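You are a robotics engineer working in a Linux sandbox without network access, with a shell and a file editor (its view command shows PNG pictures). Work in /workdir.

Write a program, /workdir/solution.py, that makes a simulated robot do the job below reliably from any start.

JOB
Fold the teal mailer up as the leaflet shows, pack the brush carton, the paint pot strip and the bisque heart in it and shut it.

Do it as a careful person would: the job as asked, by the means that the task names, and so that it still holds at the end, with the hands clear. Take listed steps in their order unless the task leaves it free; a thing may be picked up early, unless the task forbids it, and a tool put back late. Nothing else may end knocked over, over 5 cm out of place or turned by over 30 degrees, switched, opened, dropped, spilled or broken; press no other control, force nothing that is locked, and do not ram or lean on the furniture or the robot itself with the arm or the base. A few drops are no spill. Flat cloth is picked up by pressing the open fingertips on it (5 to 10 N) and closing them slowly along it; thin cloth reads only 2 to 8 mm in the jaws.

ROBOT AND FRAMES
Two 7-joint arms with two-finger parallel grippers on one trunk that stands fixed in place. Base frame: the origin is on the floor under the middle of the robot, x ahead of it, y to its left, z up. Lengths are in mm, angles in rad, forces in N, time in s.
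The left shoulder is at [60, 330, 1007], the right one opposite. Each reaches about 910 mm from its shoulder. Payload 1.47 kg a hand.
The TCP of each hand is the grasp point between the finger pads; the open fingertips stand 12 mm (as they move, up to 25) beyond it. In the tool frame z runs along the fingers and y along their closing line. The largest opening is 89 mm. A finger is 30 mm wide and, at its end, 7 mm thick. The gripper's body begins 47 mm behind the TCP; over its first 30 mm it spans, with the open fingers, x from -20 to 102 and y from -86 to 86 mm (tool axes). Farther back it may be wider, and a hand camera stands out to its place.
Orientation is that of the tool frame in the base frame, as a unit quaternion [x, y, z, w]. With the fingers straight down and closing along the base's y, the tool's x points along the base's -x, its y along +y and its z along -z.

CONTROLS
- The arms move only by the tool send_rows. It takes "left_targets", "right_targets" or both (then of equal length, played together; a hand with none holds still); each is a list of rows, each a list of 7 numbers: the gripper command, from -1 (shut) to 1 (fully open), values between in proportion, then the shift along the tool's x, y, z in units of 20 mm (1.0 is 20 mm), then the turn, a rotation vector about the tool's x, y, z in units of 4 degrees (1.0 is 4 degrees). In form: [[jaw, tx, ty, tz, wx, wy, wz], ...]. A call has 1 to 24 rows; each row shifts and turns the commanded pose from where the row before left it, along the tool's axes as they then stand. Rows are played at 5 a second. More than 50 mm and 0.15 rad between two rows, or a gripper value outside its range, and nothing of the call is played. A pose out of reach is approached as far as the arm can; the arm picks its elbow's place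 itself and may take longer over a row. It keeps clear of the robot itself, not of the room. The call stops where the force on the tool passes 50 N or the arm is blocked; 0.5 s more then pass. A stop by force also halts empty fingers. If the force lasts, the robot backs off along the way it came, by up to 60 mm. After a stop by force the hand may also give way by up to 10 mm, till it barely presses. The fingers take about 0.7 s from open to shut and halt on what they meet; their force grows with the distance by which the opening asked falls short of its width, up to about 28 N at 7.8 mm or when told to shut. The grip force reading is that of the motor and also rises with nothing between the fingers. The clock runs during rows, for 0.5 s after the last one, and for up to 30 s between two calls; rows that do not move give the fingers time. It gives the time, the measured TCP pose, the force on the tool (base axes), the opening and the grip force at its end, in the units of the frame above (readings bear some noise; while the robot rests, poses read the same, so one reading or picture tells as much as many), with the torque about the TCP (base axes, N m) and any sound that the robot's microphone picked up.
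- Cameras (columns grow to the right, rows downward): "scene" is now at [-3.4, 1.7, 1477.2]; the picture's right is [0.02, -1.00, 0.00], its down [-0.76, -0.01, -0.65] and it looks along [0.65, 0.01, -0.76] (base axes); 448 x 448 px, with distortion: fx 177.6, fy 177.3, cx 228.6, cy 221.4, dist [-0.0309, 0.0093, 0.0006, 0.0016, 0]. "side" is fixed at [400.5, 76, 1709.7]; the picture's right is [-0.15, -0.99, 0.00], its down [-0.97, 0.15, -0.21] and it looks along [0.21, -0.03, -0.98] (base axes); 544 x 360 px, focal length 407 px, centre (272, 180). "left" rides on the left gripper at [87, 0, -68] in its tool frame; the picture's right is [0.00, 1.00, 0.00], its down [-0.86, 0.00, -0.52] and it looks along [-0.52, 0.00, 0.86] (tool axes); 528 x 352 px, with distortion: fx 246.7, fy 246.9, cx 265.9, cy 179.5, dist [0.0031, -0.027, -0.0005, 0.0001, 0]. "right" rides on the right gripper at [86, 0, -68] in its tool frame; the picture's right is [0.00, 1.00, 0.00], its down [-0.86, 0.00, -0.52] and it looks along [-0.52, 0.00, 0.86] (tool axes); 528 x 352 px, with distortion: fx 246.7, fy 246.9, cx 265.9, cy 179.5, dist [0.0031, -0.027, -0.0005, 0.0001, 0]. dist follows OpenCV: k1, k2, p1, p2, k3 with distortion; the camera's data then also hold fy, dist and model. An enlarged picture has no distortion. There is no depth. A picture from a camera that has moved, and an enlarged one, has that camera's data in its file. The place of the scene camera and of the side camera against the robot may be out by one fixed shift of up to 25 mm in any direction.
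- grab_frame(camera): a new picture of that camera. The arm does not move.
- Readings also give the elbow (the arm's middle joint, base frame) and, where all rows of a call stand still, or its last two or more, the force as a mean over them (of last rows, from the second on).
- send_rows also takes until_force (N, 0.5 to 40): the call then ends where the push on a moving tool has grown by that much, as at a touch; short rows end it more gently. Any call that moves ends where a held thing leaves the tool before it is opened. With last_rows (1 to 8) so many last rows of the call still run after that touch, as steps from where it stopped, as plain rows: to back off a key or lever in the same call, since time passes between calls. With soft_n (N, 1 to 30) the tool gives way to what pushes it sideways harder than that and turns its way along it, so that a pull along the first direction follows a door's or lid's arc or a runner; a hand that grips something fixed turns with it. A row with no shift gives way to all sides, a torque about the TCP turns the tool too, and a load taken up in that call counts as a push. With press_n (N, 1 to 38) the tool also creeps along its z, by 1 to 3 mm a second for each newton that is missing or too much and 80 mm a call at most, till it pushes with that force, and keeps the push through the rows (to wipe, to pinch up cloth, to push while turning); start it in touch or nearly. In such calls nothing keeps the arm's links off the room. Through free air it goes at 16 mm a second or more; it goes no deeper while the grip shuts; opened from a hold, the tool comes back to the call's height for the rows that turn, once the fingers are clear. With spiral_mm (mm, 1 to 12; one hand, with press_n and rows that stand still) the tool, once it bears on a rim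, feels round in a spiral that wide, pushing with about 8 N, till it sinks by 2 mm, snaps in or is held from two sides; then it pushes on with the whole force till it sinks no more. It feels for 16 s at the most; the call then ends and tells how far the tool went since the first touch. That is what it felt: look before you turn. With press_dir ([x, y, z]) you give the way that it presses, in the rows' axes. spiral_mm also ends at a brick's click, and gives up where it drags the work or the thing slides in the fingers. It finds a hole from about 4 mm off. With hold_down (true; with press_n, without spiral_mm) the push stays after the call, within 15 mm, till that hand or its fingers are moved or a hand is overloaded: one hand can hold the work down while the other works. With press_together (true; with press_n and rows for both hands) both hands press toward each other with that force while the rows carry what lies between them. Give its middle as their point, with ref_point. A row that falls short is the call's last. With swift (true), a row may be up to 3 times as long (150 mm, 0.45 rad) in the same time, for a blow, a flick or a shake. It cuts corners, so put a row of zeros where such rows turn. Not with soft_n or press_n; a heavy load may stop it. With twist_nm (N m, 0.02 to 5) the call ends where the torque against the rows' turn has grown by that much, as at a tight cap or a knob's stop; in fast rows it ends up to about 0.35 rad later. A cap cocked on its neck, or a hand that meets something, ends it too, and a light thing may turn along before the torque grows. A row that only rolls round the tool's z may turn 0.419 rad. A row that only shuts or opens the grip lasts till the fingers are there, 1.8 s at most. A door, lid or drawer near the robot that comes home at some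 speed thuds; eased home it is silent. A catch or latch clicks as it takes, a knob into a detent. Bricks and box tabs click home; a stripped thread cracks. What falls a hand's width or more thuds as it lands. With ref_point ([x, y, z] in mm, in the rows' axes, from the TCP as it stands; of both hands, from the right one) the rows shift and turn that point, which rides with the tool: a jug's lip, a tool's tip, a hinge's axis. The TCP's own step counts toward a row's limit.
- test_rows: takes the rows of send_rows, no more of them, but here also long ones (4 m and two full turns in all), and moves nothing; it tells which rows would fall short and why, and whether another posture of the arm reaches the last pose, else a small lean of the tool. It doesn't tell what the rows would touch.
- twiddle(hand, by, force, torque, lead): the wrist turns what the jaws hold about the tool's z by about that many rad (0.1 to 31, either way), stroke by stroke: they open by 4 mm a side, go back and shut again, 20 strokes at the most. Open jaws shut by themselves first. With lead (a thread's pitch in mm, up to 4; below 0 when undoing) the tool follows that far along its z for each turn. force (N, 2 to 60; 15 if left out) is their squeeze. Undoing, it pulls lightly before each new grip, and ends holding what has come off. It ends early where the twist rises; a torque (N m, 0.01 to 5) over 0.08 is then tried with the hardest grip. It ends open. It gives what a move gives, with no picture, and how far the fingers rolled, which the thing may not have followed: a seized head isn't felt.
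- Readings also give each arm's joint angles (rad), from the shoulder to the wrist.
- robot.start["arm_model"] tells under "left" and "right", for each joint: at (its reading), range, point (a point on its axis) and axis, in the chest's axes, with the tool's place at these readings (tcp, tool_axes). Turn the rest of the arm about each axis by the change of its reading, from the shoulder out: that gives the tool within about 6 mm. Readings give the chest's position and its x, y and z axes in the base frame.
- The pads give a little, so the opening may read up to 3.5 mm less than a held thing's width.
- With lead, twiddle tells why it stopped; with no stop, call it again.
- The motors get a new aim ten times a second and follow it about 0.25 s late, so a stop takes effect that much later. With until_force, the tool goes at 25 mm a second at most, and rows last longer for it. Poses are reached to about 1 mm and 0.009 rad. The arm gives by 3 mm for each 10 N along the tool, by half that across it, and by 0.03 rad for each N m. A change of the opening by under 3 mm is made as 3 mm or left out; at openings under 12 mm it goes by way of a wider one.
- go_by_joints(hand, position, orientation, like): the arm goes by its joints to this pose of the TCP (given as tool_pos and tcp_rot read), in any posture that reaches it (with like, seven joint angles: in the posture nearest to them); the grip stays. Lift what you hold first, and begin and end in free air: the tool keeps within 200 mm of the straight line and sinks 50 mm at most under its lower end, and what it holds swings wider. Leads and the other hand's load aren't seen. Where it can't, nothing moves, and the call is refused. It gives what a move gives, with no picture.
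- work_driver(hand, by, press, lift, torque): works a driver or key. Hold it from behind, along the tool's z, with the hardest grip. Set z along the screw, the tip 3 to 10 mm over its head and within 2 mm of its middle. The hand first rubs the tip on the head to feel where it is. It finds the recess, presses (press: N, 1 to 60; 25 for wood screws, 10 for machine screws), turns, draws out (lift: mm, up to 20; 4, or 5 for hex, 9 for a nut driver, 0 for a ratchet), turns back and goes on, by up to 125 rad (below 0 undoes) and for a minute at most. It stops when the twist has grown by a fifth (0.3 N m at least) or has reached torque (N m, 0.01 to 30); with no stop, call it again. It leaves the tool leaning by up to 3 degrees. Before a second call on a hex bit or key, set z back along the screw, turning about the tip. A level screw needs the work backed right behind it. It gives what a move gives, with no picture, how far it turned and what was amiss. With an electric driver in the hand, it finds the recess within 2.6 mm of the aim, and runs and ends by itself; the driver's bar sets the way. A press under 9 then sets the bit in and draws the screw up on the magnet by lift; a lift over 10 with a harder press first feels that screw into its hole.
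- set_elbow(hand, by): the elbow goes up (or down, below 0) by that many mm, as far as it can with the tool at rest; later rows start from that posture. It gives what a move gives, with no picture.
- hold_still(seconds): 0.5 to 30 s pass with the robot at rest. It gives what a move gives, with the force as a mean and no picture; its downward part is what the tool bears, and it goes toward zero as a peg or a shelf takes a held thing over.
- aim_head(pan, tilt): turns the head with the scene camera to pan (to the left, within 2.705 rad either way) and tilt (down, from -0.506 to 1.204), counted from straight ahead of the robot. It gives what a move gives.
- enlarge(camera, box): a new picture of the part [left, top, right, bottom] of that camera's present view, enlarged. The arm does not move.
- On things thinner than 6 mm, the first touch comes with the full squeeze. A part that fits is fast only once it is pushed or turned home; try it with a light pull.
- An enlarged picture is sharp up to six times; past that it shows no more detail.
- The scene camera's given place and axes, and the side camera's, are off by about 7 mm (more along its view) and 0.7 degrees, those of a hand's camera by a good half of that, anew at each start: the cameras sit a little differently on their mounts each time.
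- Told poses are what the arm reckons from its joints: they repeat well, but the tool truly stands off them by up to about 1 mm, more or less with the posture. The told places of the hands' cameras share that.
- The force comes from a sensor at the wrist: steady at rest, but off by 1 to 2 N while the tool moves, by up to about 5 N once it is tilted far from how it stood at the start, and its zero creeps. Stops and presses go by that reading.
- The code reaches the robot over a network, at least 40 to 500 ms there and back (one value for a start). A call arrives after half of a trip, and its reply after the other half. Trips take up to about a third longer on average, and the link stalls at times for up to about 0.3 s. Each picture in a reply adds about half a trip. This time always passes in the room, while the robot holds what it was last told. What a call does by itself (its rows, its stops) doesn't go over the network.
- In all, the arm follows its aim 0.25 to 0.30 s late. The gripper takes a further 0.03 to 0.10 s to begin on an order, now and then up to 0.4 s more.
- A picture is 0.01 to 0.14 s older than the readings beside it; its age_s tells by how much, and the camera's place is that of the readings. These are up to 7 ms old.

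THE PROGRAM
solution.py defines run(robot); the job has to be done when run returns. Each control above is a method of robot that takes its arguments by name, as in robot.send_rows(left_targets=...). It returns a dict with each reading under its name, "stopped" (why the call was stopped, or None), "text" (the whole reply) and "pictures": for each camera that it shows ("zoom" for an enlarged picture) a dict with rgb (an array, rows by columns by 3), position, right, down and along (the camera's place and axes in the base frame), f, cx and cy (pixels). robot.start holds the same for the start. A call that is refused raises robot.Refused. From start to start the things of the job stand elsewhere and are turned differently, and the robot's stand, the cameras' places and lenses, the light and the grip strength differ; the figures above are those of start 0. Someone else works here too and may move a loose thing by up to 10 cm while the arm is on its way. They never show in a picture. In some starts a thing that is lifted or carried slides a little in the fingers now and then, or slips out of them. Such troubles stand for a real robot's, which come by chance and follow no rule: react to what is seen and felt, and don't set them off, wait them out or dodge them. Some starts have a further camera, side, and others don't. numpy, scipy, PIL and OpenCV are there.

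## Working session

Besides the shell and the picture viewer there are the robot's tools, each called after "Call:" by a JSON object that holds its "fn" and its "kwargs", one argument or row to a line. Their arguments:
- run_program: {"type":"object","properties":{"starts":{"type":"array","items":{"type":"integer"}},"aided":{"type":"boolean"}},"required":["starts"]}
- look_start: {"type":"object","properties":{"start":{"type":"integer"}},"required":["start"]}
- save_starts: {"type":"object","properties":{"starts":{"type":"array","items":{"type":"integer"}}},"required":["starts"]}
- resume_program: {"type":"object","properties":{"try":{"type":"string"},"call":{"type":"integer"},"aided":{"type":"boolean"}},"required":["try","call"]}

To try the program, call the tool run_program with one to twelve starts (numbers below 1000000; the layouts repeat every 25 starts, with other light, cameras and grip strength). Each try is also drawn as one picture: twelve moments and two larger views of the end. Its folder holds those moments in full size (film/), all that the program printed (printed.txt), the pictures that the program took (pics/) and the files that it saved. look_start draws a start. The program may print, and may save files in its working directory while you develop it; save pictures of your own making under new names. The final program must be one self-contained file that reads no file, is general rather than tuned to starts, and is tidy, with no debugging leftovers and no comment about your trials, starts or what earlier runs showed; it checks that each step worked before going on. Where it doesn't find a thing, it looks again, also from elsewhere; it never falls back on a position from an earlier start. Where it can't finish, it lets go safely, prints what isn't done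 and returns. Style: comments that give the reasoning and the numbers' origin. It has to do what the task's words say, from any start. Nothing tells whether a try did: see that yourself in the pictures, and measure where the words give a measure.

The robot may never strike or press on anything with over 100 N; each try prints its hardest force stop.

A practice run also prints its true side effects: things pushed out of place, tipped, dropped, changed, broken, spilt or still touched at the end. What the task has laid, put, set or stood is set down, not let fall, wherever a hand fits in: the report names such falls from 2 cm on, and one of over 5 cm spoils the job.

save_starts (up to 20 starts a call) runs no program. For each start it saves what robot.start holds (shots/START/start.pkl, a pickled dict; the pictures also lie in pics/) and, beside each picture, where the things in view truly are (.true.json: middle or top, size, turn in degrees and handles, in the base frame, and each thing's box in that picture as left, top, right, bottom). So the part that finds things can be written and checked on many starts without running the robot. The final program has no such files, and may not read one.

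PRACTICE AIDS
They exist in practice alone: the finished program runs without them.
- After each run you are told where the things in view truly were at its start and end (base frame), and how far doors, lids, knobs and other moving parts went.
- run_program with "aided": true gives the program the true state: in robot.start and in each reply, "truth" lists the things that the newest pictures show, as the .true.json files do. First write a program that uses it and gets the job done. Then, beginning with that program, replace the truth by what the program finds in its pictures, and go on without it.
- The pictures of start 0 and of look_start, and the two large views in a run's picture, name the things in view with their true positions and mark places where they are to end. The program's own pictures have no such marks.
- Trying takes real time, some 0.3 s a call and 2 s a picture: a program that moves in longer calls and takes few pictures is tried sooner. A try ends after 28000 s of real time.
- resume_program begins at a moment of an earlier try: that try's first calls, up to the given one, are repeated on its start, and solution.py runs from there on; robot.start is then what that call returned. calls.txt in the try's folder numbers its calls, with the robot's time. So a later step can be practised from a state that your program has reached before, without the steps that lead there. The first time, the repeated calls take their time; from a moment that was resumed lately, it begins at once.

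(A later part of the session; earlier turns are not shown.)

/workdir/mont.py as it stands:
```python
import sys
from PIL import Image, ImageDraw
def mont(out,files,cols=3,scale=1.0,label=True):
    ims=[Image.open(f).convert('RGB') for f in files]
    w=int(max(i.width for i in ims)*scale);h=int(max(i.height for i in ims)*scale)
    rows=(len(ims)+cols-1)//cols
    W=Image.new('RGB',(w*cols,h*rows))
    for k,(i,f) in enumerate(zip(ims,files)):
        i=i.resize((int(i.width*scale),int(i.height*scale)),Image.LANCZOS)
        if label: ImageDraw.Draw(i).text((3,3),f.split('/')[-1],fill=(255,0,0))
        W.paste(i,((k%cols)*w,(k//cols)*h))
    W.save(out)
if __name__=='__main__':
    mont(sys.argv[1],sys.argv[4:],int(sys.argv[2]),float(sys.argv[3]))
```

```bash
cd /workdir && cut -c1-220 runs/037_start12/printed.txt; echo; cut -c1-200 runs/038_start12/printed.txt
```

```text
touch l(106.0 114.2 -0.2) F(0.3 0.3 0.7) M[577, 56, 751] -3 t0 
touch r(106.6 -114.5 0.4) F(0.3 0.3 -0.2) M[577, 56, 751] -3 t0 
dragged l(14.7 114.8 2.9) F(2.0 -0.1 4.3) r(24.6 -112.8 0.7) F(0.1 0.4 -0.8) M[497, 62, 752] -3 t0 
up l(93.0 112.9 59.4) F(0.1 0.3 -0.1) r(104.6 -114.3 60.4) F(0.8 -0.1 0.1) M[497, 62, 752] -3 t0 
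[497.  62. 750.] -3.0
under l(152.6 55.1 24.4) F(0.3 0.2 -0.1) r(-107.6 -24.0 -7.7) F(-0.7 0.8 1.2) M[492, 62, 775] -3 t20 F=-2
rest l(152.4 54.7 24.4) F(0.2 0.0 -0.2) r(-107.4 -23.8 8.1) F(-0.0 0.5 -0.5) M[491, 62, 777] -2 t18 F=-1 rfe=1 lw=1
raised l(143.8 55.0 48.1) F(0.2 -0.1 -0.5) r(-107.1 -23.9 8.2) F(0.2 0.5 -0.7) M[484, 70, 775] -1 t19 F=-1 rfe=2 lw=1
SHORT right 9.1 [2.087, 1.306, -1.127, 2.431, 0.005, -0.499, -1.381] [-41.0, -55.8, 1061.9] []
hold r(-14.0 -9.6 15.2) F(-0.4 -1.7 22.9) M[489, 70, 751] -3 t0 F=1 B=30 LID=6 rfe=1 ro=1 lw=21
B1 l(-27.8 55.0 79.5) F(4.0 -1.2 1.7) r(-14.0 -9.6 15.2) F(-1.8 -2.1 26.7) M[489, 70, 751] -3 t0 F=1 B=133 LID=3 T=-2 rfe=1 lw=9
free l(111.1 40.6 42.0) F(0.5 0.2 0.0) r(-14.0 -9.4 15.2) F(-0.3 -1.6 26.4) M[489, 70, 751] -3 t0 F=1 B=64 LID=1 T=-1 rfe=1 lw=9
B135 l(22.7 24.9 44.4) F(2.1 -0.5 0.7) r(-5.6 -17.0 15.3) F(-1.1 -2.2 28.8) M[489, 70, 751] -3 t0 F=1 B=132 LID=1 T=-1 rfe=1 lw=9
SHORT left 13.8 [-0.077, 0.318, 0.468, 2.236, 0.379, 0.525, -0.007] [197.0, 317.0, 1271.2] []
over l(14.7 25.3 36.1) F(8.5 -0.1 12.9) r(-5.6 -16.9 15.3) F(-1.8 -2.4 28.2) M[489, 70, 751] -3 t0 F=1 B=144 LID=-13 T=-1 rfe=1 lbe=-19 rbe=-19 lw=9
SHORT right 17.9 [2.084, 1.279, -1.131, 2.438, -0.021, -0.496, -1.391] [-40.0, -57.1, 1070.0] []
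free l(110.3 200.2 91.1) F(0.3 -0.2 0.0) r(-60.2 -19.4 70.6) F(-0.1 0.2 -0.1) M[487, 70, 751] -3 t0 F=1 B=76 rfe=1 lbe=-7 rbe=-7 lw=9
hold l(-3.5 44.6 4.4) F(-5.3 5.4 24.9) M[487, 70, 751] -3 t0 F=1 B=75 rfe=1 lbe=-7 rbe=-7 lw=9
F1 l(-1.4 43.4 4.5) F(-2.8 2.8 27.7) r(-50.4 -28.9 41.8) F(-3.3 0.1 -1.6) M[490, 69, 751] -2 t0 F=94 B=75 rfe=1 lbe=-7 lw=9
[1.693, 0.414, -0.848, 2.302, -1.665, 0.232, 2.63]
SHORT left 12.6 [-1.033, 0.901, 1.169, 2.405, -0.639, 0.328, -2.655] [225.9, 513.9, 1173.0] []
free l(-4.4 45.1 13.6) F(0.4 0.1 -0.2) r(-91.7 -29.7 9.0) F(-0.1 -0.1 0.2) M[489, 69, 751] -2 t0 F=46 B=75 rfe=1 lbe=-7 lw=9
hold l(22.8 57.2 6.8) F(-4.4 4.8 22.7) M[490, 69, 751] -2 t0 F=46 B=75 rfe=1 lbe=-7 lw=9
F135 l(23.4 56.6 6.8) F(-3.3 3.8 27.4) r(-21.2 -19.3 32.2) F(-3.4 0.8 0.9) M[492, 68, 751] -1 t0 F=129 B=75 rfe=1 lbe=-7 lw=9
over l(23.5 56.5 6.8) F(-2.9 3.6 27.3) r(-15.5 -19.1 28.6) F(-5.4 -1.3 5.9) M[492, 68, 751] -1 t0 F=137 B=75 lfe=-4 rfe=-4 lbe=-7 lw=9
SHORT left 13.9 [-1.152, 1.148, 1.133, 2.388, -0.845, 0.22, -2.688] [216.0, 562.9, 1107.1] []
free l(0.6 130.3 100.7) F(0.5 0.0 0.1) r(-100.0 -39.3 90.1) F(-0.1 0.3 0.4) M[491, 68, 751] -1 t0 F=71 T=-1 lfe=-1 rfe=-1 lbe=-7 lw=9
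CALL 116.3
grab w2.8 r(-46.4 -27.5 18.2) F(0.4 0.2 1.5) M[490, 67, 751] -1 t0 F=90 B=73 lfe=-1 rfe=-1 rbe=-7
carried r(-45.5 -28.0 18.1) F(0.7 -0.2 3.1) M[482, 83, 751] 5 t0 F=90 B=72 lfe=-1 rfe=-1 rbe=-7 lw=9
e45 l(31.7 110.9 20.4) F(1.9 0.0 -0.4) r(-47.0 -27.9 18.1) F(-0.1 0.0 3.8) M[480, 84, 752] 6 t1 F=91 B=92 lfe=-1 rfe=-1 lbe=30 rbe=-7 lw=9
e82 l(21.0 93.9 20.5) F(0.6 1.4 0.4) r(-46.7 -28.3 18.1) F(-0.4 -0.8 3.8) M[480, 83, 751] 5 t0 F=90 B=88 lfe=-1 rfe=-1 lbe=72 rbe=-7 lw=9
e l(29.9 46.6 20.6) F(-0.4 0.6 0.7) r(-45.8 -28.5 18.0) F(0.1 -1.0 3.8) M[482, 83, 751] 5 t0 F=90 B=64 lfe=-1 rfe=-1 lbe=158 lw=9
free l(18.3 150.8 20.9) F(0.3 -0.0 0.1) M[481, 83, 751] 5 t0 F=90 B=64 lfe=-1 rfe=-1 lbe=80 rbe=-7
carried r(-45.9 -28.1 18.0) F(0.4 -1.0 3.5) M[481, 83, 751] 5 t0 F=90 B=64 lfe=-1 rfe=-1 lbe=80 rbe=-7
e45 l(-32.8 110.1 20.9) F(-1.1 0.2 -0.3) r(-45.3 -28.0 18.0) F(1.7 0.6 3.0) M[482, 83, 751] 5 t0 F=90 B=64 lfe=35 rfe=-1 lbe=80 rbe=-7
e l(-25.6 47.2 20.9) F(1.4 1.2 -0.1) r(-46.0 -28.6 18.0) F(0.2 -0.9 3.7) M[481, 83, 751] 5 t0 F=90 B=64 lfe=165 rfe=-1 lbe=80 rbe=-7
free l(-24.3 149.2 21.5) F(0.2 -0.1 -0.1) M[481, 83, 751] 5 t0 F=90 B=64 lfe=84 rfe=-1 lbe=80 rbe=-7
grab w2.8 l(-47.4 27.8 16.9) F(0.5 0.4 0.4) M[481, 83, 752] 6 t0 F=90 B=66 lfe=84 rfe=-1 lbe=80 lw=9
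carried l(-45.3 28.3 16.9) F(0.2 0.3 0.7) M[483, 86, 752] -28 t0 F=90 B=67 lfe=84 rfe=-1 lbe=80 rbe=-7
e45 l(-45.8 28.0 16.8) F(-1.4 0.6 0.0) r(31.6 -110.4 21.0) F(1.7 -0.6 0.0) M[481, 85, 752] -29 t1 F=91 B=93 lfe=84 rfe=-1 lbe=80 rbe=35 ro=0
e82 l(-44.9 28.3 17.2) F(0.7 1.0 0.4) r(20.5 -93.0 21.5) F(0.6 -0.5 0.4) M[483, 86, 752] -28 t0 F=90 B=86 lfe=84 rfe=-1 lbe=80 rbe=77 ro=0
e l(-45.0 28.3 17.1) F(1.2 1.2 0.7) r(29.8 -47.1 22.1) F(-0.5 -1.5 0.2) M[483, 86, 752] -28 t0 F=90 B=66 lfe=84 rfe=-1 lbe=80 rbe=154 ro=0
free r(17.2 -150.1 21.8) F(-0.1 -0.0 0.2) M[482, 85, 752] -28 t0 F=90 B=65 lfe=84 rfe=-1 lbe=80 rbe=79 ro=0
carried l(-45.3 28.1 16.9) F(0.4 0.1 0.3) M[482, 86, 752] -10 t0 F=90 B=66 lfe=84 rfe=-1 lbe=80 rbe=79 ro=0
e45 l(-45.0 28.0 16.8) F(2.1 0.7 0.4) r(-33.5 -108.7 21.7) F(-1.7 -0.4 0.0) M[483, 86, 752] -9 t0 F=90 B=66 lfe=84 rfe=34 lbe=80 rbe=79 ro=0
e l(-45.9 27.9 16.7) F(-0.4 1.0 0.4) r(-25.1 -47.0 21.8) F(1.3 -0.8 -0.1) M[481, 85, 752] -10 t0 F=90 B=66 lfe=84 rfe=168 lbe=80 rbe=79 ro=0
free r(-24.8 -150.0 21.4) F(0.0 -0.1 0.0) M[482, 86, 752] -10 t0 F=90 B=67 lfe=84 rfe=86 lbe=80 rbe=79 ro=0
carried l(-44.9 28.3 16.9) F(-0.2 -0.3 2.8) M[482, 86, 752] -25 t0 F=90 B=67 lfe=84 rfe=86 lbe=80 rbe=79 ro=0
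nudged r(56.4 -65.7 25.2) F(5.4 -2.2 1.0) M[480, 86, 751] -26 t0 F=91 B=93 lfe=84 rfe=86 lbe=80 rbe=79
back l(-45.3 27.6 16.9) F(-0.0 0.3 0.6) r(-0.2 -188.9 100.7) F(0.0 -0.1 0.0) M[482, 85, 752] -25 t0 F=90 B=76 lfe=84 rfe=86 lbe=80
o88 l(-45.4 27.7 16.9) F(0.2 1.1 0.7) r(-8.1 -92.3 95.9) F(0.1 -0.6 -0.3) M[482, 85, 752] -25 t0 F=90 B=73 lfe=84 rfe=89 lbe=80 rbe=87 ro=83 rt=6 ri=5
shut w9.2 r(-8.3 -79.9 16.0) F(-0.7 0.6 2.6) M[482, 85, 751] -25 t0 F=90 B=72 lfe=84 rfe=89 lbe=80 rbe=89 ro=90 rt=72 ri=109
press r(-0.9 -78.0 60.6) F(0.1 0.5 0.6) M[482, 85, 752] -25 t0 F=90 B=72 lfe=84 rfe=89 lbe=80 rbe=89 ro=90 rt=85 ri=94 heard: click
press r(-0.5 -78.1 59.9) F(-0.4 -0.4 1.1) M[482, 85, 752] -25 t0 F=90 B=72 lfe=84 rfe=89 lbe=80 rbe=89 ro=90 rt=91 ri=88
free l(-45.1 27.8 16.7) F(0.6 0.2 0.2) r(-9.9 -78.2 109.6) F(-0.1 0.0 -0.2) M[482, 85, 752] -25 t0 F=90 B=72 lfe=84 rfe=89 lbe=80 rbe=89 ro=90 rt=91 ri=88
grab w2.8 r(-46.6 -27.7 17.0) F(-0.1 -0.0 2.7) M[481, 86, 752] -25 t0 F=90 B=72 lfe=84 rfe=89 lbe=80 rbe=89 ro=90 rt=91 ri=88
carried r(-45.3 -27.8 17.1) F(0.6 0.9 3.2) M[481, 86, 752] 25 t0 F=90 B=72 lfe=84 rfe=89 rbe=89 ro=90 rt=91 ri=88 lw=8
o88 l(-8.1 91.3 94.6) F(0.5 0.6 0.4) r(-45.3 -29.0 17.2) F(0.8 -0.9 3.2) M[482, 85, 751] 25 t0 F=90 lfe=89 rfe=89 rbe=89 lo=83 ro=90 lt=6 rt=91 li=5 ri=88 lw=8
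shut w9.2 l(-8.3 80.0 14.6) F(0.7 0.9 3.0) M[482, 85, 751] 25 t0 F=90 lfe=89 rfe=89 lbe=89 rbe=89 lo=90 ro=90 lt=71 rt=91 li=109 ri=88
press l(0.5 78.0 60.4) F(0.6 0.7 1.4) M[481, 85, 752] 25 t0 F=90 lfe=89 rfe=89 lbe=89 lo=90 ro=90 lt=84 rt=91 li=95 ri=88 lw=8 heard: click
press l(0.6 77.2 59.6) F(0.4 0.2 1.5) M[481, 85, 751] 25 t0 F=90 lfe=89 rfe=89 lbe=89 lo=90 ro=90 lt=91 rt=91 li=88 ri=88 lw=8
free l(-10.4 78.6 109.7) F(0.5 -0.1 0.4) r(-45.3 -28.5 17.0) F(0.9 -0.3 0.1) M[481, 85, 752] 25 t0 F=90 lfe=89 rfe=89 rbe=89 lo=90 ro=90 lt=91 rt=91 li=88 ri=88 lw=8
carried r(-45.4 -28.1 16.9) F(0.4 0.4 0.4) M[500, 135, 752] -8 t0 F=90 B=72 lfe=89 rfe=89 rbe=89 lo=90 ro=90 lt=91 rt=91 li=88 ri=88
CALL 320.6
picked w83.2 f28.1 r(278.9 -275.5 10.2) F(0.1 0.5 -0.3) M[500, 135, 751] -8 t0 F=90 B=72 lbe=89 rbe=89 lo=90 lt=91 li=88 lw=8
over w83.2 r(6.9 -1.2 83.9) F(0.2 0.2 -0.5) M[500, 135, 751] -8 t0 F=90 B=72 lbe=89 rbe=89 lo=90 ro=90 lt=91 rt=91 li=88 ri=88
above r(6.9 -0.5 21.0) F(0.3 -0.2 -0.4) M[500, 135, 751] -8 t0 F=90 B=72 lbe=89 rbe=89 lo=90 ro=90 lt=91 rt=91 li=88 ri=88
down None r(7.4 -0.5 8.8) F(0.5 0.6 -0.3) M[500, 135, 751] -8 t0 F=90 B=72 lbe=89 rbe=89 lo=90 ro=90 lt=91 rt=91 li=88 ri=88
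picked w75.6 f16.9 l(201.4 129.2 7.5) F(0.5 0.4 0.1) M[499, 135, 751] -9 t0 B=72 lbe=89 rbe=89 lo=90 ro=90 rt=91 li=88 ri=88 lw=8
over w75.6 l(-22.8 0.2 84.2) F(0.3 0.5 0.2) M[499, 135, 751] -9 t0 F=90 B=72 lbe=89 rbe=89 lo=90 ro=90 lt=91 rt=91 li=88 ri=88
above l(-22.9 -1.0 18.7) F(0.5 0.6 2.5) M[499, 134, 751] -9 t0 F=90 B=72 lbe=89 rbe=89 lo=90 ro=90 lt=91 rt=91 li=88 ri=88
down stopped in row 3 (left hand): the force on the tool changed by as much as was asked; the commanded pose now lies on the row's line, as far along as the tool got l(-23.0 -0.9 18.5) F(0.3 0.6 1.4) M[499, 134, 751] -9 
picked w49.2 f27.5 r(202.2 -391.4 6.7) F(0.6 0.6 0.0) M[499, 134, 751] -9 t0 F=90 B=72 T=-1 lbe=89 lo=90 lt=91 li=88 lw=8
over w49.2 r(-5.3 0.8 84.3) F(0.5 0.4 0.0) M[499, 134, 751] -9 t0 F=90 B=72 lbe=89 rbe=89 lo=90 ro=90 lt=91 rt=91 li=88 ri=88
above r(-5.9 0.3 33.6) F(0.7 0.4 0.3) M[499, 134, 751] -9 t0 F=90 B=72 lbe=89 rbe=89 lo=90 ro=90 lt=91 rt=91 li=88 ri=88
down None r(-5.9 1.0 23.4) F(0.1 0.1 3.7) M[499, 134, 751] -9 t0 F=90 B=72 lbe=89 rbe=89 lo=90 ro=90 lt=91 rt=91 li=88 ri=88
packed l(-10.2 189.7 111.5) F(0.6 0.4 0.5) r(-9.4 -189.6 110.2) F(0.6 0.7 0.4) M[499, 134, 751] -9 t0 lfe=89 rfe=89 lbe=89 lo=90 ro=90 lt=91 rt=91 li=88 ri=88 lw=8
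CALL 397.9
clamp w3.2 l(53.6 50.2 95.5) F(0.5 -0.0 3.0) M[482, 130, 752] -9 t0 B=72 LID=10 T=-1 lfe=89 lbe=89 lo=90 lt=91 rt=91 li=88 lw=1
w45 l(51.6 49.6 95.5) F(-2.1 0.5 4.4) r(44.9 -96.2 98.3) F(4.1 -2.0 1.8) M[477, 134, 752] -12 t0 LID=9 T=-1 lbe=89 rbe=89 lo=90 ro=90 lt=91 rt=91 li=88 lw=4 rw=30
w90 l(55.2 53.7 95.8) F(1.3 4.4 3.4) r(41.8 -80.0 96.4) F(-0.7 -3.2 1.2) M[485, 132, 751] -8 t0 LID=9 T=-1 lbe=89 rbe=89 ro=90 lt=91 rt=91 li=88 ri=88 lw=1 rw=95
SHORT right 8.9 [0.686, 0.496, -0.337, 2.082, 1.841, 1.103, -2.327] [213.0, -227.2, 1240.8] []
SHORT right 13.2 [0.689, 0.52, -0.332, 2.044, 1.838, 1.094, -2.309] [217.2, -222.8, 1235.9] []
SHORT right 13.0 [0.688, 0.529, -0.328, 2.033, 1.845, 1.093, -2.306] [218.0, -222.0, 1234.9] []
w w21.2 l(56.1 61.5 95.8) F(-1.3 15.2 5.4) r(56.4 -61.0 91.9) F(2.2 -16.9 0.5) M[486, 142, 752] -10 t0 LID=9 T=-1 lbe=89 rbe=89 ro=90 lt=91 rt=91 li=88 ri=88 lw=3 rw=166
SHORT left 9.9 [-1.093, 1.239, 1.213, 1.819, 0.033, 1.058, -1.688] [233.9, 559.0, 1084.7] []
STOP stopped in row 3 (right hand): the held thing left the tool; the commanded pose is now the measured one
SHORT left 8.8 [-1.021, 1.269, 1.187, 1.567, 0.028, 1.244, -1.691] [251.2, 548.0, 1075.1] []
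SHORT left 13.9 [-1.155, 1.225, 1.215, 1.768, 0.044, 1.168, -1.724] [218.9, 568.2, 1088.9] []
w45 l(50.5 101.3 107.9) F(6.2 6.0 19.1) r(50.4 -49.4 96.0) F(0.0 -2.0 -0.1) M[492, 142, 753] -1 t1 LID=10 T=-1 rfe=89 lbe=89 rbe=89 ro=90 lt=91 rt=91 ri=88 lw=-6 rw=138
SHORT left 12.1 [-1.199, 1.206, 1.229, 1.868, 0.054, 1.117, -1.726] [208.1, 573.1, 1095.0] []
w90 l(43.9 80.4 96.9) F(-0.0 0.2 0.6) r(50.8 -48.9 96.1) F(1.1 -0.1 0.7) M[493, 129, 752] 12 t0 LID=1 T=-1 rfe=89 lbe=89 rbe=89 ro=90 lt=91 rt=91 ri=88 lw=-3 rw=117
w w8.0 l(52.2 49.0 98.2) F(1.7 -0.3 5.0) r(49.5 -47.9 96.4) F(-1.3 0.7 0.8) M[490, 124, 754] -2 t2 B=72 LID=12 T=-1 lbe=89 rbe=89 ro=90 lt=91 rt=91 ri=88 rw=172
SHORT left 19.2 [-0.36, 0.356, 0.707, 1.761, 0.007, 0.946, 1.73] [202.9, 347.1, 1268.0] []
t45 l(55.0 9.9 176.8) F(2.6 -0.9 7.5) r(50.7 -48.8 96.2) F(1.8 0.1 0.2) M[471, 133, 772] 15 t27 F=90 B=72 LID=32 T=35 rfe=89 rbe=89 ro=90 rt=91 ri=88 lw=-2 rw=102
t l(27.6 10.9 144.7) F(1.0 0.7 2.0) r(50.7 -48.8 96.2) F(1.7 0.3 0.3) M[458, 136, 751] 17 t0 B=72 LID=20 T=26 rfe=89 rbe=89 ro=90 lt=91 rt=91 ri=88 lw=-1 rw=95
free l(60.4 11.1 224.9) F(0.2 0.3 0.2) r(50.6 -48.7 96.1) F(1.7 0.2 0.2) M[451, 134, 751] 14 t0 F=90 B=72 LID=14 T=25 rfe=89 rbe=89 ro=90 rt=91 ri=88 lw=-1 rw=95
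flaps l(32.3 171.1 239.8) F(0.2 0.2 0.5) r(50.7 -48.8 96.1) F(1.3 0.2 0.3) M[451, 134, 751] 14 t0 F=90 B=72 LID=14 T=25 lbe=89 rbe=89 ro=90 rt=91 ri=88 lw=-1 rw=95
lid40 r(20.2 -48.5 86.8) F(1.5 0.7 0.7) M[428, 145, 751] 5 t4 F=90 B=72 LID=14 T=25 lbe=89 rbe=89 ro=90 rt=91 ri=88 lw=-1 rw=95
free r(-9.6 -200.4 170.4) F(1.2 0.2 0.2) M[424, 148, 751] 3 t0 B=72 LID=13 T=25 lbe=89 rbe=89 ro=90 lt=91 rt=91 ri=88 lw=-1 rw=95
CALL 462.6
hold r(5.8 -92.3 57.9) F(-6.7 -1.6 21.7) M[425, 148, 751] 3 t0 F=90 B=72 LID=13 T=25 rbe=91 ro=90 lt=91 rt=91 ri=88 lw=-1 rw=95
SHORT left 8.7 [-0.565, 0.01, 0.97, 2.232, 0.079, 1.044, 1.988] [110.9, 311.1, 1300.2] []
over l(6.8 5.2 130.5) F(5.6 1.5 9.7) r(6.3 -92.2 57.8) F(-9.9 -2.7 24.5) M[425, 148, 751] 3 t0 F=90 LID=59 T=-14 rfe=90 rbe=90 ro=90 lt=91 rt=91 ri=88 lw=-1 rw=95
52 l(-29.1 5.7 122.1) F(0.8 -0.5 2.6) r(6.7 -92.3 57.4) F(-6.2 -1.2 24.4) M[425, 148, 751] 4 t0 F=90 LID=63 T=-21 rfe=90 rbe=90 ro=90 lt=91 rt=91 ri=88 lw=-1 rw=95
52,60 l(-12.9 5.5 117.2) F(-0.5 -0.1 3.4) r(7.1 -92.4 57.4) F(-4.9 -0.9 23.8) M[425, 148, 751] 4 t0 F=90 LID=64 T=-21 rfe=90 rbe=90 ro=90 lt=91 rt=91 ri=88 lw=-1 rw=95
47,88 l(-13.2 5.6 106.0) F(1.1 0.5 2.4) r(7.2 -92.2 57.6) F(-4.5 -0.9 23.7) M[425, 148, 751] 4 t0 F=90 LID=67 T=-22 rfe=90 rbe=90 ro=90 lt=91 rt=91 ri=88 lw=-1 rw=95
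41,114 l(-12.8 5.9 97.3) F(1.1 -0.1 1.4) r(7.5 -92.1 57.6) F(-5.7 -2.0 25.7) M[425, 148, 751] 4 t0 F=90 LID=72 T=-22 rfe=90 rbe=90 ro=90 lt=91 rt=91 ri=88 lw=-1 rw=95
33,113 l(-16.9 5.6 89.7) F(1.8 -0.8 1.8) r(7.6 -92.0 57.6) F(-4.7 -1.7 24.5) M[425, 148, 751] 4 t0 F=90 LID=78 T=-22 rfe=90 rbe=90 ro=90 lt=91 rt=91 ri=88 lw=-1 rw=95
24,104 l(-23.0 5.8 80.8) F(1.3 0.0 1.9) r(7.6 -92.0 57.5) F(-5.3 -1.7 25.3) M[425, 148, 751] 4 t0 F=90 LID=86 T=-22 rfe=90 rbe=90 ro=90 lt=91 rt=91 ri=88 lw=-1 rw=95
22 l(-35.3 6.2 93.3) F(-1.6 0.8 3.3) r(8.0 -92.0 57.5) F(-2.7 -0.2 24.6) M[425, 148, 751] 5 t0 F=90 LID=88 T=-31 rfe=90 rbe=90 ro=90 lt=91 rt=91 ri=88 lw=-1 rw=95
SHORT left 8.9 [-0.634, 0.237, 1.066, 2.22, -0.035, 1.138, 2.1] [162.0, 348.0, 1285.9] []
5 l(-37.1 6.0 85.4) F(-7.3 7.1 25.4) r(8.3 -92.4 57.4) F(-1.5 -0.2 24.2) M[425, 148, 751] 5 t0 F=90 LID=92 T=-33 rfe=90 rbe=90 ro=90 lt=91 rt=90 ri=90 lw=-2 rw=95
press l(-38.5 6.0 86.6) F(-7.0 3.9 16.3) r(8.7 -92.6 57.6) F(-1.1 -0.7 23.8) M[425, 148, 751] 5 t0 F=90 LID=92 T=-34 rfe=90 rbe=90 ro=90 lt=90 rt=90 ri=90 lw=-2 rw=95
dwell l(-39.6 5.7 87.7) F(-3.4 2.3 10.1) r(9.0 -92.8 57.6) F(-1.6 -0.7 24.4) M[426, 148, 751] 4 t0 F=90 LID=92 T=-23 rfe=90 rbe=90 ro=90 lt=90 rt=90 ri=90 lw=-2 rw=95
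STOP stopped in row 4 (left hand): the held thing left the tool; the commanded pose is now the measured one
off l(-39.7 5.5 107.4) F(0.8 0.2 0.9) r(9.1 -92.7 57.6) F(-2.2 -1.1 24.9) M[426, 148, 751] 4 t0 F=90 LID=80 T=-22 rfe=90 rbe=90 ro=90 lt=90 rt=90 ri=90 lw=-2 rw=95
SHORT right 15.7 [1.906, 1.047, -1.45, 1.957, 1.26, 1.285, 1.525] [25.0, -69.8, 1147.9] []
free l(1.0 200.9 150.4) F(0.3 0.1 0.7) r(4.8 -129.0 130.6) F(0.9 1.1 0.3) M[385, 241, 44] 13 t53  heard: thud, thud, thud

71 at 135 l(23.1 25.3 42.9) F(2.6 -0.3 0.5) M[489, 70, 751] -3 t0 F=1 B=134 LID=1 T=-1 rfe=1 lw=9
73   released M[489, 70, 751] -3 t0 F=1 B=76 LID=1 T=-1 rfe=1 lw=9
79   +5s M[489, 70, 751] -3 t0 F=1 B=76 LID=1 T=-1 rfe=1 lw=9
82 at 135 l(23.2 24.8 43.3) F(1.8 -0.8 1.6) M[489, 70, 751] -3 t0 F=1 B=134 LID=1 T=-1 rfe=1 lw=9
85 after 3 l(22.9 24.8 43.0) F(1.6 -0.2 1.7) M[489, 70, 751] -3 t0 F=1 B=134 LID=1 T=-1 rfe=1 lw=9
88   released M[489, 70, 751] -3 t0 F=1 B=77 LID=1 T=-1 rfe=1 lw=9
93   +5s M[489, 71, 751] -3 t0 F=1 B=77 LID=1 T=-1 rfe=1 lw=9
96 at 135 l(22.9 25.1 42.7) F(1.6 -0.8 2.0) M[489, 71, 751] -3 t0 F=1 B=134 LID=1 T=-1 rfe=1 lw=9
107 after 10 l(22.8 25.1 42.6) F(1.5 -0.1 1.9) M[489, 71, 751] -3 t0 F=1 B=134 LID=1 T=-1 rfe=1 lw=9
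109   released M[489, 71, 751] -3 t0 F=1 B=78 LID=1 T=-1 rfe=1 rbe=-0 lw=9
115   +5s M[489, 71, 751] -3 t0 F=1 B=78 LID=1 T=-1 rfe=1 rbe=-0 lw=9
118 at 135 l(22.5 24.1 43.2) F(1.2 -0.3 2.3) M[489, 71, 751] -3 t0 F=1 B=134 LID=1 T=-1 rfe=1 rbe=-0 lw=9
148 after 30 l(22.5 24.2 43.1) F(1.5 0.6 1.7) M[489, 71, 751] -3 t0 F=1 B=134 LID=1 T=-1 rfe=1 rbe=-0 lw=9
151   released M[489, 71, 751] -3 t0 F=1 B=78 LID=1 T=-1 rfe=1 lbe=-0 rbe=-0 lw=9
157   +5s M[489, 71, 751] -3 t0 F=1 B=78 LID=1 T=-1 rfe=1 lbe=-0 rbe=-0 lw=9
SHORT left 8.1 [-0.162, 0.351, 0.52, 2.196, 0.464, 0.597, -0.112] [205.9, 327.9, 1265.9] []
159 at 150 l(17.3 24.5 39.8) F(8.8 -1.9 6.0) M[489, 71, 751] -3 t0 F=1 B=140 LID=-7 T=-1 rfe=1 lbe=-9 rbe=-9 lw=9
161 after 1 l(16.5 24.6 39.2) F(8.1 -1.6 5.8) M[489, 71, 751] -3 t0 F=1 B=140 LID=-8 T=-1 rfe=1 lbe=-12 rbe=-12 lw=9
164   released M[489, 71, 751] -3 t0 F=1 B=81 T=-1 rfe=1 lbe=-1 rbe=-1 lw=9
170   +5s M[489, 71, 751] -3 t0 F=1 B=81 T=-1 rfe=1 lbe=-1 rbe=-1 lw=9
SHORT left 7.9 [-0.192, 0.36, 0.548, 2.194, 0.45, 0.595, -0.106] [208.0, 331.2, 1265.1] []
172 at 150 l(17.3 24.5 39.5) F(7.9 -1.4 6.4) M[489, 71, 751] -3 t0 F=1 B=140 LID=-7 T=-1 rfe=1 lbe=-9 rbe=-9 lw=9
183 after 10 l(16.3 24.7 38.8) F(7.5 -1.3 6.0) M[489, 71, 751] -3 t0 F=1 B=140 LID=-8 T=-1 rfe=1 lbe=-12 rbe=-12 lw=9
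186   released M[489, 71, 751] -3 t0 F=1 B=82 LID=-0 T=-1 rfe=1 lbe=-1 rbe=-1 lw=9
191   +5s M[489, 71, 751] -3 t0 F=1 B=82 LID=-0 T=-1 rfe=1 lbe=-1 rbe=-1 lw=9
SHORT left 7.8 [-0.187, 0.363, 0.541, 2.189, 0.454, 0.604, -0.106] [208.1, 330.9, 1265.2] []
194 at 150 l(17.5 24.6 39.1) F(8.5 -1.5 5.9) M[489, 72, 751] -3 t0 F=1 B=140 LID=-7 T=-1 rfe=1 lbe=-9 rbe=-9 lw=9
225 after 30 l(15.5 25.0 38.5) F(6.7 -0.4 6.5) M[488, 72, 751] -3 t0 F=1 B=141 LID=-8 T=-1 rfe=1 lbe=-12 rbe=-12 lw=8
228   released M[488, 72, 751] -3 t0 F=1 B=83 LID=-0 T=-1 rfe=1 lbe=-1 rbe=-1 lw=8
233   +5s M[488, 72, 751] -3 t0 F=1 B=83 LID=-0 T=-1 rfe=1 lbe=-1 rbe=-1 lw=8
264   +30s M[488, 72, 751] -3 t0 F=1 B=83 LID=-0 T=-1 rfe=1 lbe=-1 rbe=-1 lw=8
```

```bash
cd /workdir && ls start0/pics shots/0 shots/0/pics; ls runs/037_start12 runs/037_start12/film; ls runs/034_start12/film runs/034_start12/pics | head -60; cut -c1-200 runs/034_start12/printed.txt
```

```text
shots/0:
pics
start.pkl

shots/0/pics:
000_left.json
000_left.png
000_left.true.json
000_right.json
000_right.png
000_right.true.json
000_scene.json
000_scene.png
000_scene.true.json
000_side.json
000_side.png
000_side.true.json

start0/pics:
000_left.json
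000_left.png
000_right.json
000_right.png
000_scene.json
000_scene.png
000_side.json
000_side.png
runs/037_start12:
calls.txt
film
film.png
pics
printed.txt
solution.py

runs/037_start12/film:
00_0s.png
01_28s.png
02_54s.png
03_84s.png
04_106s.png
05_138s.png
06_189s.png
07_237s.png
08_295s.png
09_346s.png
10_415s.png
11_514s.png
runs/034_start12/film:
00_384s.png
01_384s.png
02_405s.png
03_405s.png
04_405s.png
05_431s.png
06_431s.png
07_433s.png
08_433s.png
09_433s.png
10_433s.png
11_433s.png

runs/034_start12/pics:
285_zoom.json
285_zoom.png
292_left.json
292_left.png
294_right.json
294_right.png
296_right.json
296_right.png
299_right.json
299_right.png
301_right.json
301_right.png
303_right.json
303_right.png
305_right.json
305_right.png
307_right.json
307_right.png
309_right.json
309_right.png
311_right.json
311_right.png
313_right.json
313_right.png
319_scene.json
319_scene.png
320_zoom.json
320_zoom.png
hold r(5.8 -91.1 57.9) F(-5.7 -3.6 21.8) M[484, 121, 751] -15 t0 F=90 B=74 LID=24 T=60 rfe=90 rbe=91 ro=90 rt=86 ri=94 lw=90 rw=104
over l(30.1 4.9 125.0) F(0.4 0.5 0.7) r(6.0 -91.0 57.9) F(-5.7 -3.1 24.4) M[485, 121, 751] -15 t0 B=73 LID=24 T=60 rfe=90 rbe=91 ro=90 lt=90 rt=86 ri=94 lw=90 rw=104
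52 l(-14.2 4.5 120.3) F(2.6 0.1 1.3) r(6.3 -90.9 57.9) F(-5.4 -2.7 24.6) M[485, 121, 751] -15 t0 F=90 LID=52 T=60 rfe=90 rbe=91 ro=90 lt=90 rt=86 ri=94 lw=90 rw=103
52,60 l(2.6 4.4 115.6) F(1.1 -0.2 2.7) r(6.5 -91.0 57.7) F(-5.0 -2.7 24.5) M[485, 121, 751] -14 t0 B=73 LID=53 T=60 rfe=90 rbe=91 ro=90 lt=90 rt=86 ri=94 lw=90 rw=103
45,80 l(-1.6 4.7 103.8) F(0.3 0.4 2.0) r(6.6 -90.9 57.7) F(-4.0 -2.4 23.8) M[485, 121, 751] -14 t0 F=90 LID=61 T=76 rfe=90 rbe=91 ro=90 lt=90 rt=86 ri=94 lw=90 rw=103
36,98 l(-4.6 4.3 91.6) F(-0.4 -0.5 2.5) r(6.7 -90.9 57.7) F(-3.9 -2.5 24.0) M[485, 121, 751] -14 t0 F=90 LID=70 T=92 rfe=90 rbe=91 ro=90 lt=90 rt=86 ri=94 lw=90 rw=103
28,95 l(-8.7 4.3 83.8) F(1.0 -1.7 2.5) r(6.7 -90.8 57.7) F(-3.9 -2.4 24.1) M[485, 121, 751] -14 t0 F=90 LID=76 T=89 rfe=90 rbe=91 ro=90 lt=90 rt=86 ri=94 lw=90 rw=103
19,90 l(-12.3 4.4 74.5) F(0.3 -0.1 3.0) r(7.0 -90.7 57.7) F(-3.8 -2.1 23.7) M[485, 122, 751] -14 t0 F=90 LID=85 T=85 rfe=90 rbe=91 ro=90 lt=90 rt=86 ri=94 lw=90 rw=103
17 l(-23.4 4.8 82.3) F(1.3 -0.1 2.8) r(7.1 -90.6 57.9) F(-3.9 -2.0 24.2) M[485, 122, 751] -14 t0 F=90 LID=88 T=84 rfe=90 rbe=91 ro=90 lt=90 rt=86 ri=94 lw=90 rw=103
SHORT left 12.6 [-0.367, 0.34, 0.853, 2.103, -0.267, 0.976, 1.963] [195.9, 340.1, 1272.2] []
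0 l(-18.2 4.5 72.1) F(9.5 1.5 12.6) r(7.1 -90.6 57.9) F(-3.4 -1.9 23.8) M[485, 122, 751] -14 t0 F=90 LID=92 T=82 rfe=90 rbe=91 ro=90 lt=90 rt=86 ri=94 lw=90 rw=103
press l(-23.0 5.1 55.1) F(1.1 0.7 4.0) r(6.6 -89.5 58.0) F(-4.9 -0.3 25.1) M[477, 125, 751] -9 t0 F=90 LID=92 T=82 rfe=89 rbe=89 ro=90 lt=89 rt=86 ri=94 lw=90 rw=103
off l(-22.7 4.7 119.7) F(0.5 0.2 0.5) r(6.9 -89.7 58.0) F(-4.9 -0.7 25.0) M[477, 125, 752] -9 t0 F=90 LID=86 T=85 rfe=89 rbe=89 ro=90 lt=89 rt=86 ri=94 lw=90 rw=103
SHORT right 15.5 [1.848, 1.084, -1.466, 1.957, 1.293, 1.276, 1.759] [39.1, -64.0, 1139.1] []
free l(0.7 200.4 149.4) F(0.3 0.4 0.5) r(4.7 -129.9 130.7) F(0.9 1.1 0.0) M[476, 122, 751] -9 t0 LID=84 T=85 rfe=89 lbe=89 rbe=89 ro=90 lt=89 rt=86 ri=94 lw=90 rw=103
```

View /workdir/start0/pics/000_scene.png

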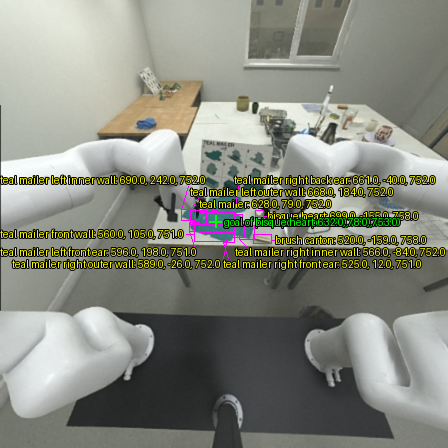

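```bash
cd /workdir && ls runs/003_start0/pics runs/004_start12/pics runs/005_start12/pics | head -60; cat shots/12/pics/000_side.true.json | python3 -c "
import json,sys
d=json.load(sys.stdin)
for k,v in d.items():
    if k!='things': print(k,v)
for t in d['things']: print(t)
"
```

```text
runs/003_start0/pics:
000_left.json
000_left.png
000_right.json
000_right.png
000_scene.json
000_scene.png
000_side.json
000_side.png
001_zoom.json
001_zoom.png
002_zoom.json
002_zoom.png
003_zoom.json
003_zoom.png
004_zoom.json
004_zoom.png
005_zoom.json
005_zoom.png
006_zoom.json
006_zoom.png
007_zoom.json
007_zoom.png
008_zoom.json
008_zoom.png
009_zoom.json
009_zoom.png
011_left.json
011_left.png

runs/004_start12/pics:
000_left.json
000_left.png
000_right.json
000_right.png
000_scene.json
000_scene.png
000_side.json
000_side.png
008_scene.json
008_scene.png
009_zoom.json
009_zoom.png
011_scene.json
011_scene.png
012_zoom.json
012_zoom.png
014_scene.json
014_scene.png
015_zoom.json
015_zoom.png
017_scene.json
017_scene.png
018_zoom.json
018_zoom.png
020_scene.json
020_scene.png
021_zoom.json
021_zoom.png

time_s 0.0
{'name': 'teal mailer', 'centre': [577.0, 56.0, 751.0], 'size': [166.0, 91.0, 3.0], 'yaw': -93.0, 'tilt': 0, 'foot_top_z': [750.0, 753.0], 'box': [199, 184, 264, 223]}
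{'name': 'brush carton', 'centre': [738.0, -177.0, 758.0], 'size': [85.0, 28.0, 16.0], 'yaw': 134.0, 'tilt': 0, 'foot_top_z': [750.0, 766.0], 'box': [297, 118, 324, 149]}
{'name': 'teal mailer inside', 'top': [581.0, 56.0, 753.0], 'size': [122.0, 64.0], 'yaw': -93.0}
{'name': 'paint pot strip', 'centre': [717.0, 236.0, 758.0], 'size': [76.0, 24.0, 16.0], 'yaw': -71.0, 'tilt': 0, 'foot_top_z': [750.0, 766.0], 'box': [144, 151, 173, 168]}
{'name': 'bisque heart', 'centre': [645.0, -281.0, 758.0], 'size': [49.0, 45.0, 16.0], 'yaw': 4.0, 'tilt': 0, 'foot_top_z': [750.0, 766.0], 'box': [344, 154, 363, 173]}
{'name': 'teal mailer left front ear', 'centre': [511.0, 159.0, 751.0], 'handles': [[515.0, 173.0, 751.0]], 'moves': 'turns', 'axis': [1.0, -0.06, 0.0], 'pivot': [507.0, 140.0, 751.0], 'now': -0.0, 'shut_open': [90.0, 0.0], 'box': [186, 224, 202, 244]}
{'name': 'teal mailer front wall', 'centre': [504.0, 60.0, 751.0], 'moves': 'turns', 'axis': [0.06, 1.0, 0.0], 'pivot': [532.0, 59.0, 751.0], 'now': 0.0, 'shut_open': [90.0, 0.0], 'box': [201, 218, 265, 245]}
{'name': 'teal mailer right front ear', 'centre': [499.0, -39.0, 751.0], 'handles': [[502.0, -53.0, 751.0]], 'moves': 'turns', 'axis': [-1.0, 0.06, 0.0], 'pivot': [498.0, -20.0, 751.0], 'now': -0.0, 'shut_open': [90.0, 0.0], 'box': [263, 219, 280, 240]}
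{'name': 'teal mailer right inner wall', 'centre': [568.0, -119.0, 751.0], 'handles': [[566.0, -139.0, 751.0]], 'moves': 'turns', 'axis': [-1.0, 0.06, 0.0], 'pivot': [569.0, -91.0, 751.0], 'now': -0.0, 'shut_open': [90.0, 0.0], 'box': [286, 183, 309, 216]}
{'name': 'teal mailer left outer wall', 'centre': [584.0, 168.0, 751.0], 'moves': 'turns', 'axis': [1.0, -0.06, 0.0], 'pivot': [582.0, 139.0, 751.0], 'now': -0.0, 'shut_open': [90.0, 0.0], 'box': [177, 188, 200, 225]}
{'name': 'teal mailer left wall top', 'centre': [585.0, 200.0, 751.0], 'moves': 'turns', 'axis': [1.0, -0.06, 0.0], 'pivot': [585.0, 196.0, 751.0], 'now': -0.0, 'shut_open': [90.0, 0.0], 'box': [175, 191, 178, 223]}
{'name': 'teal mailer right wall top', 'centre': [569.0, -88.0, 751.0], 'moves': 'turns', 'axis': [-1.0, 0.06, 0.0], 'pivot': [570.0, -84.0, 751.0], 'now': -0.0, 'shut_open': [90.0, 0.0], 'box': [284, 184, 288, 216]}
{'name': 'teal mailer left inner wall', 'centre': [587.0, 231.0, 751.0], 'handles': [[588.0, 251.0, 751.0]], 'moves': 'turns', 'axis': [1.0, -0.06, 0.0], 'pivot': [586.0, 203.0, 751.0], 'now': -0.0, 'shut_open': [90.0, 0.0], 'box': [153, 191, 176, 224]}
{'name': 'teal mailer right outer wall', 'centre': [571.0, -56.0, 751.0], 'moves': 'turns', 'axis': [-1.0, 0.06, 0.0], 'pivot': [573.0, -27.0, 751.0], 'now': -0.0, 'shut_open': [90.0, 0.0], 'box': [262, 182, 286, 219]}
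{'name': 'drying fan plug', 'centre': [515.0, -422.0, 865.0], 'size': [36.0, 40.0, 43.0], 'yaw': 0.0, 'tilt': 90, 'foot_top_z': [845.0, 885.0], 'box': [438, 189, 446, 205]}
{'name': 'teal mailer left back ear', 'centre': [655.0, 151.0, 751.0], 'handles': [[652.0, 165.0, 751.0]], 'moves': 'turns', 'axis': [1.0, -0.06, 0.0], 'pivot': [656.0, 132.0, 751.0], 'now': 0.0, 'shut_open': [90.0, 0.0], 'box': [185, 168, 201, 188]}
```

View /workdir/runs/034_start12/pics/320_zoom.png

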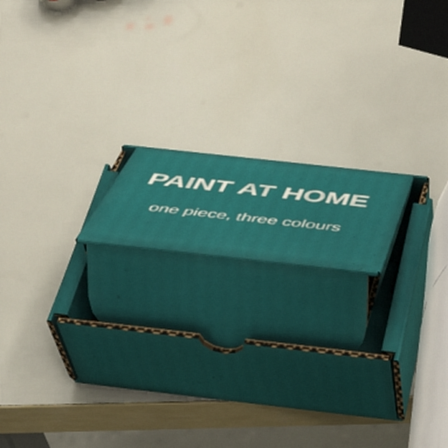

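```bash
cd /workdir && python3 mont.py v/m.png 3 1.0 runs/003_start0/pics/00[1-9]_zoom.png
```

```text
(no output)
```

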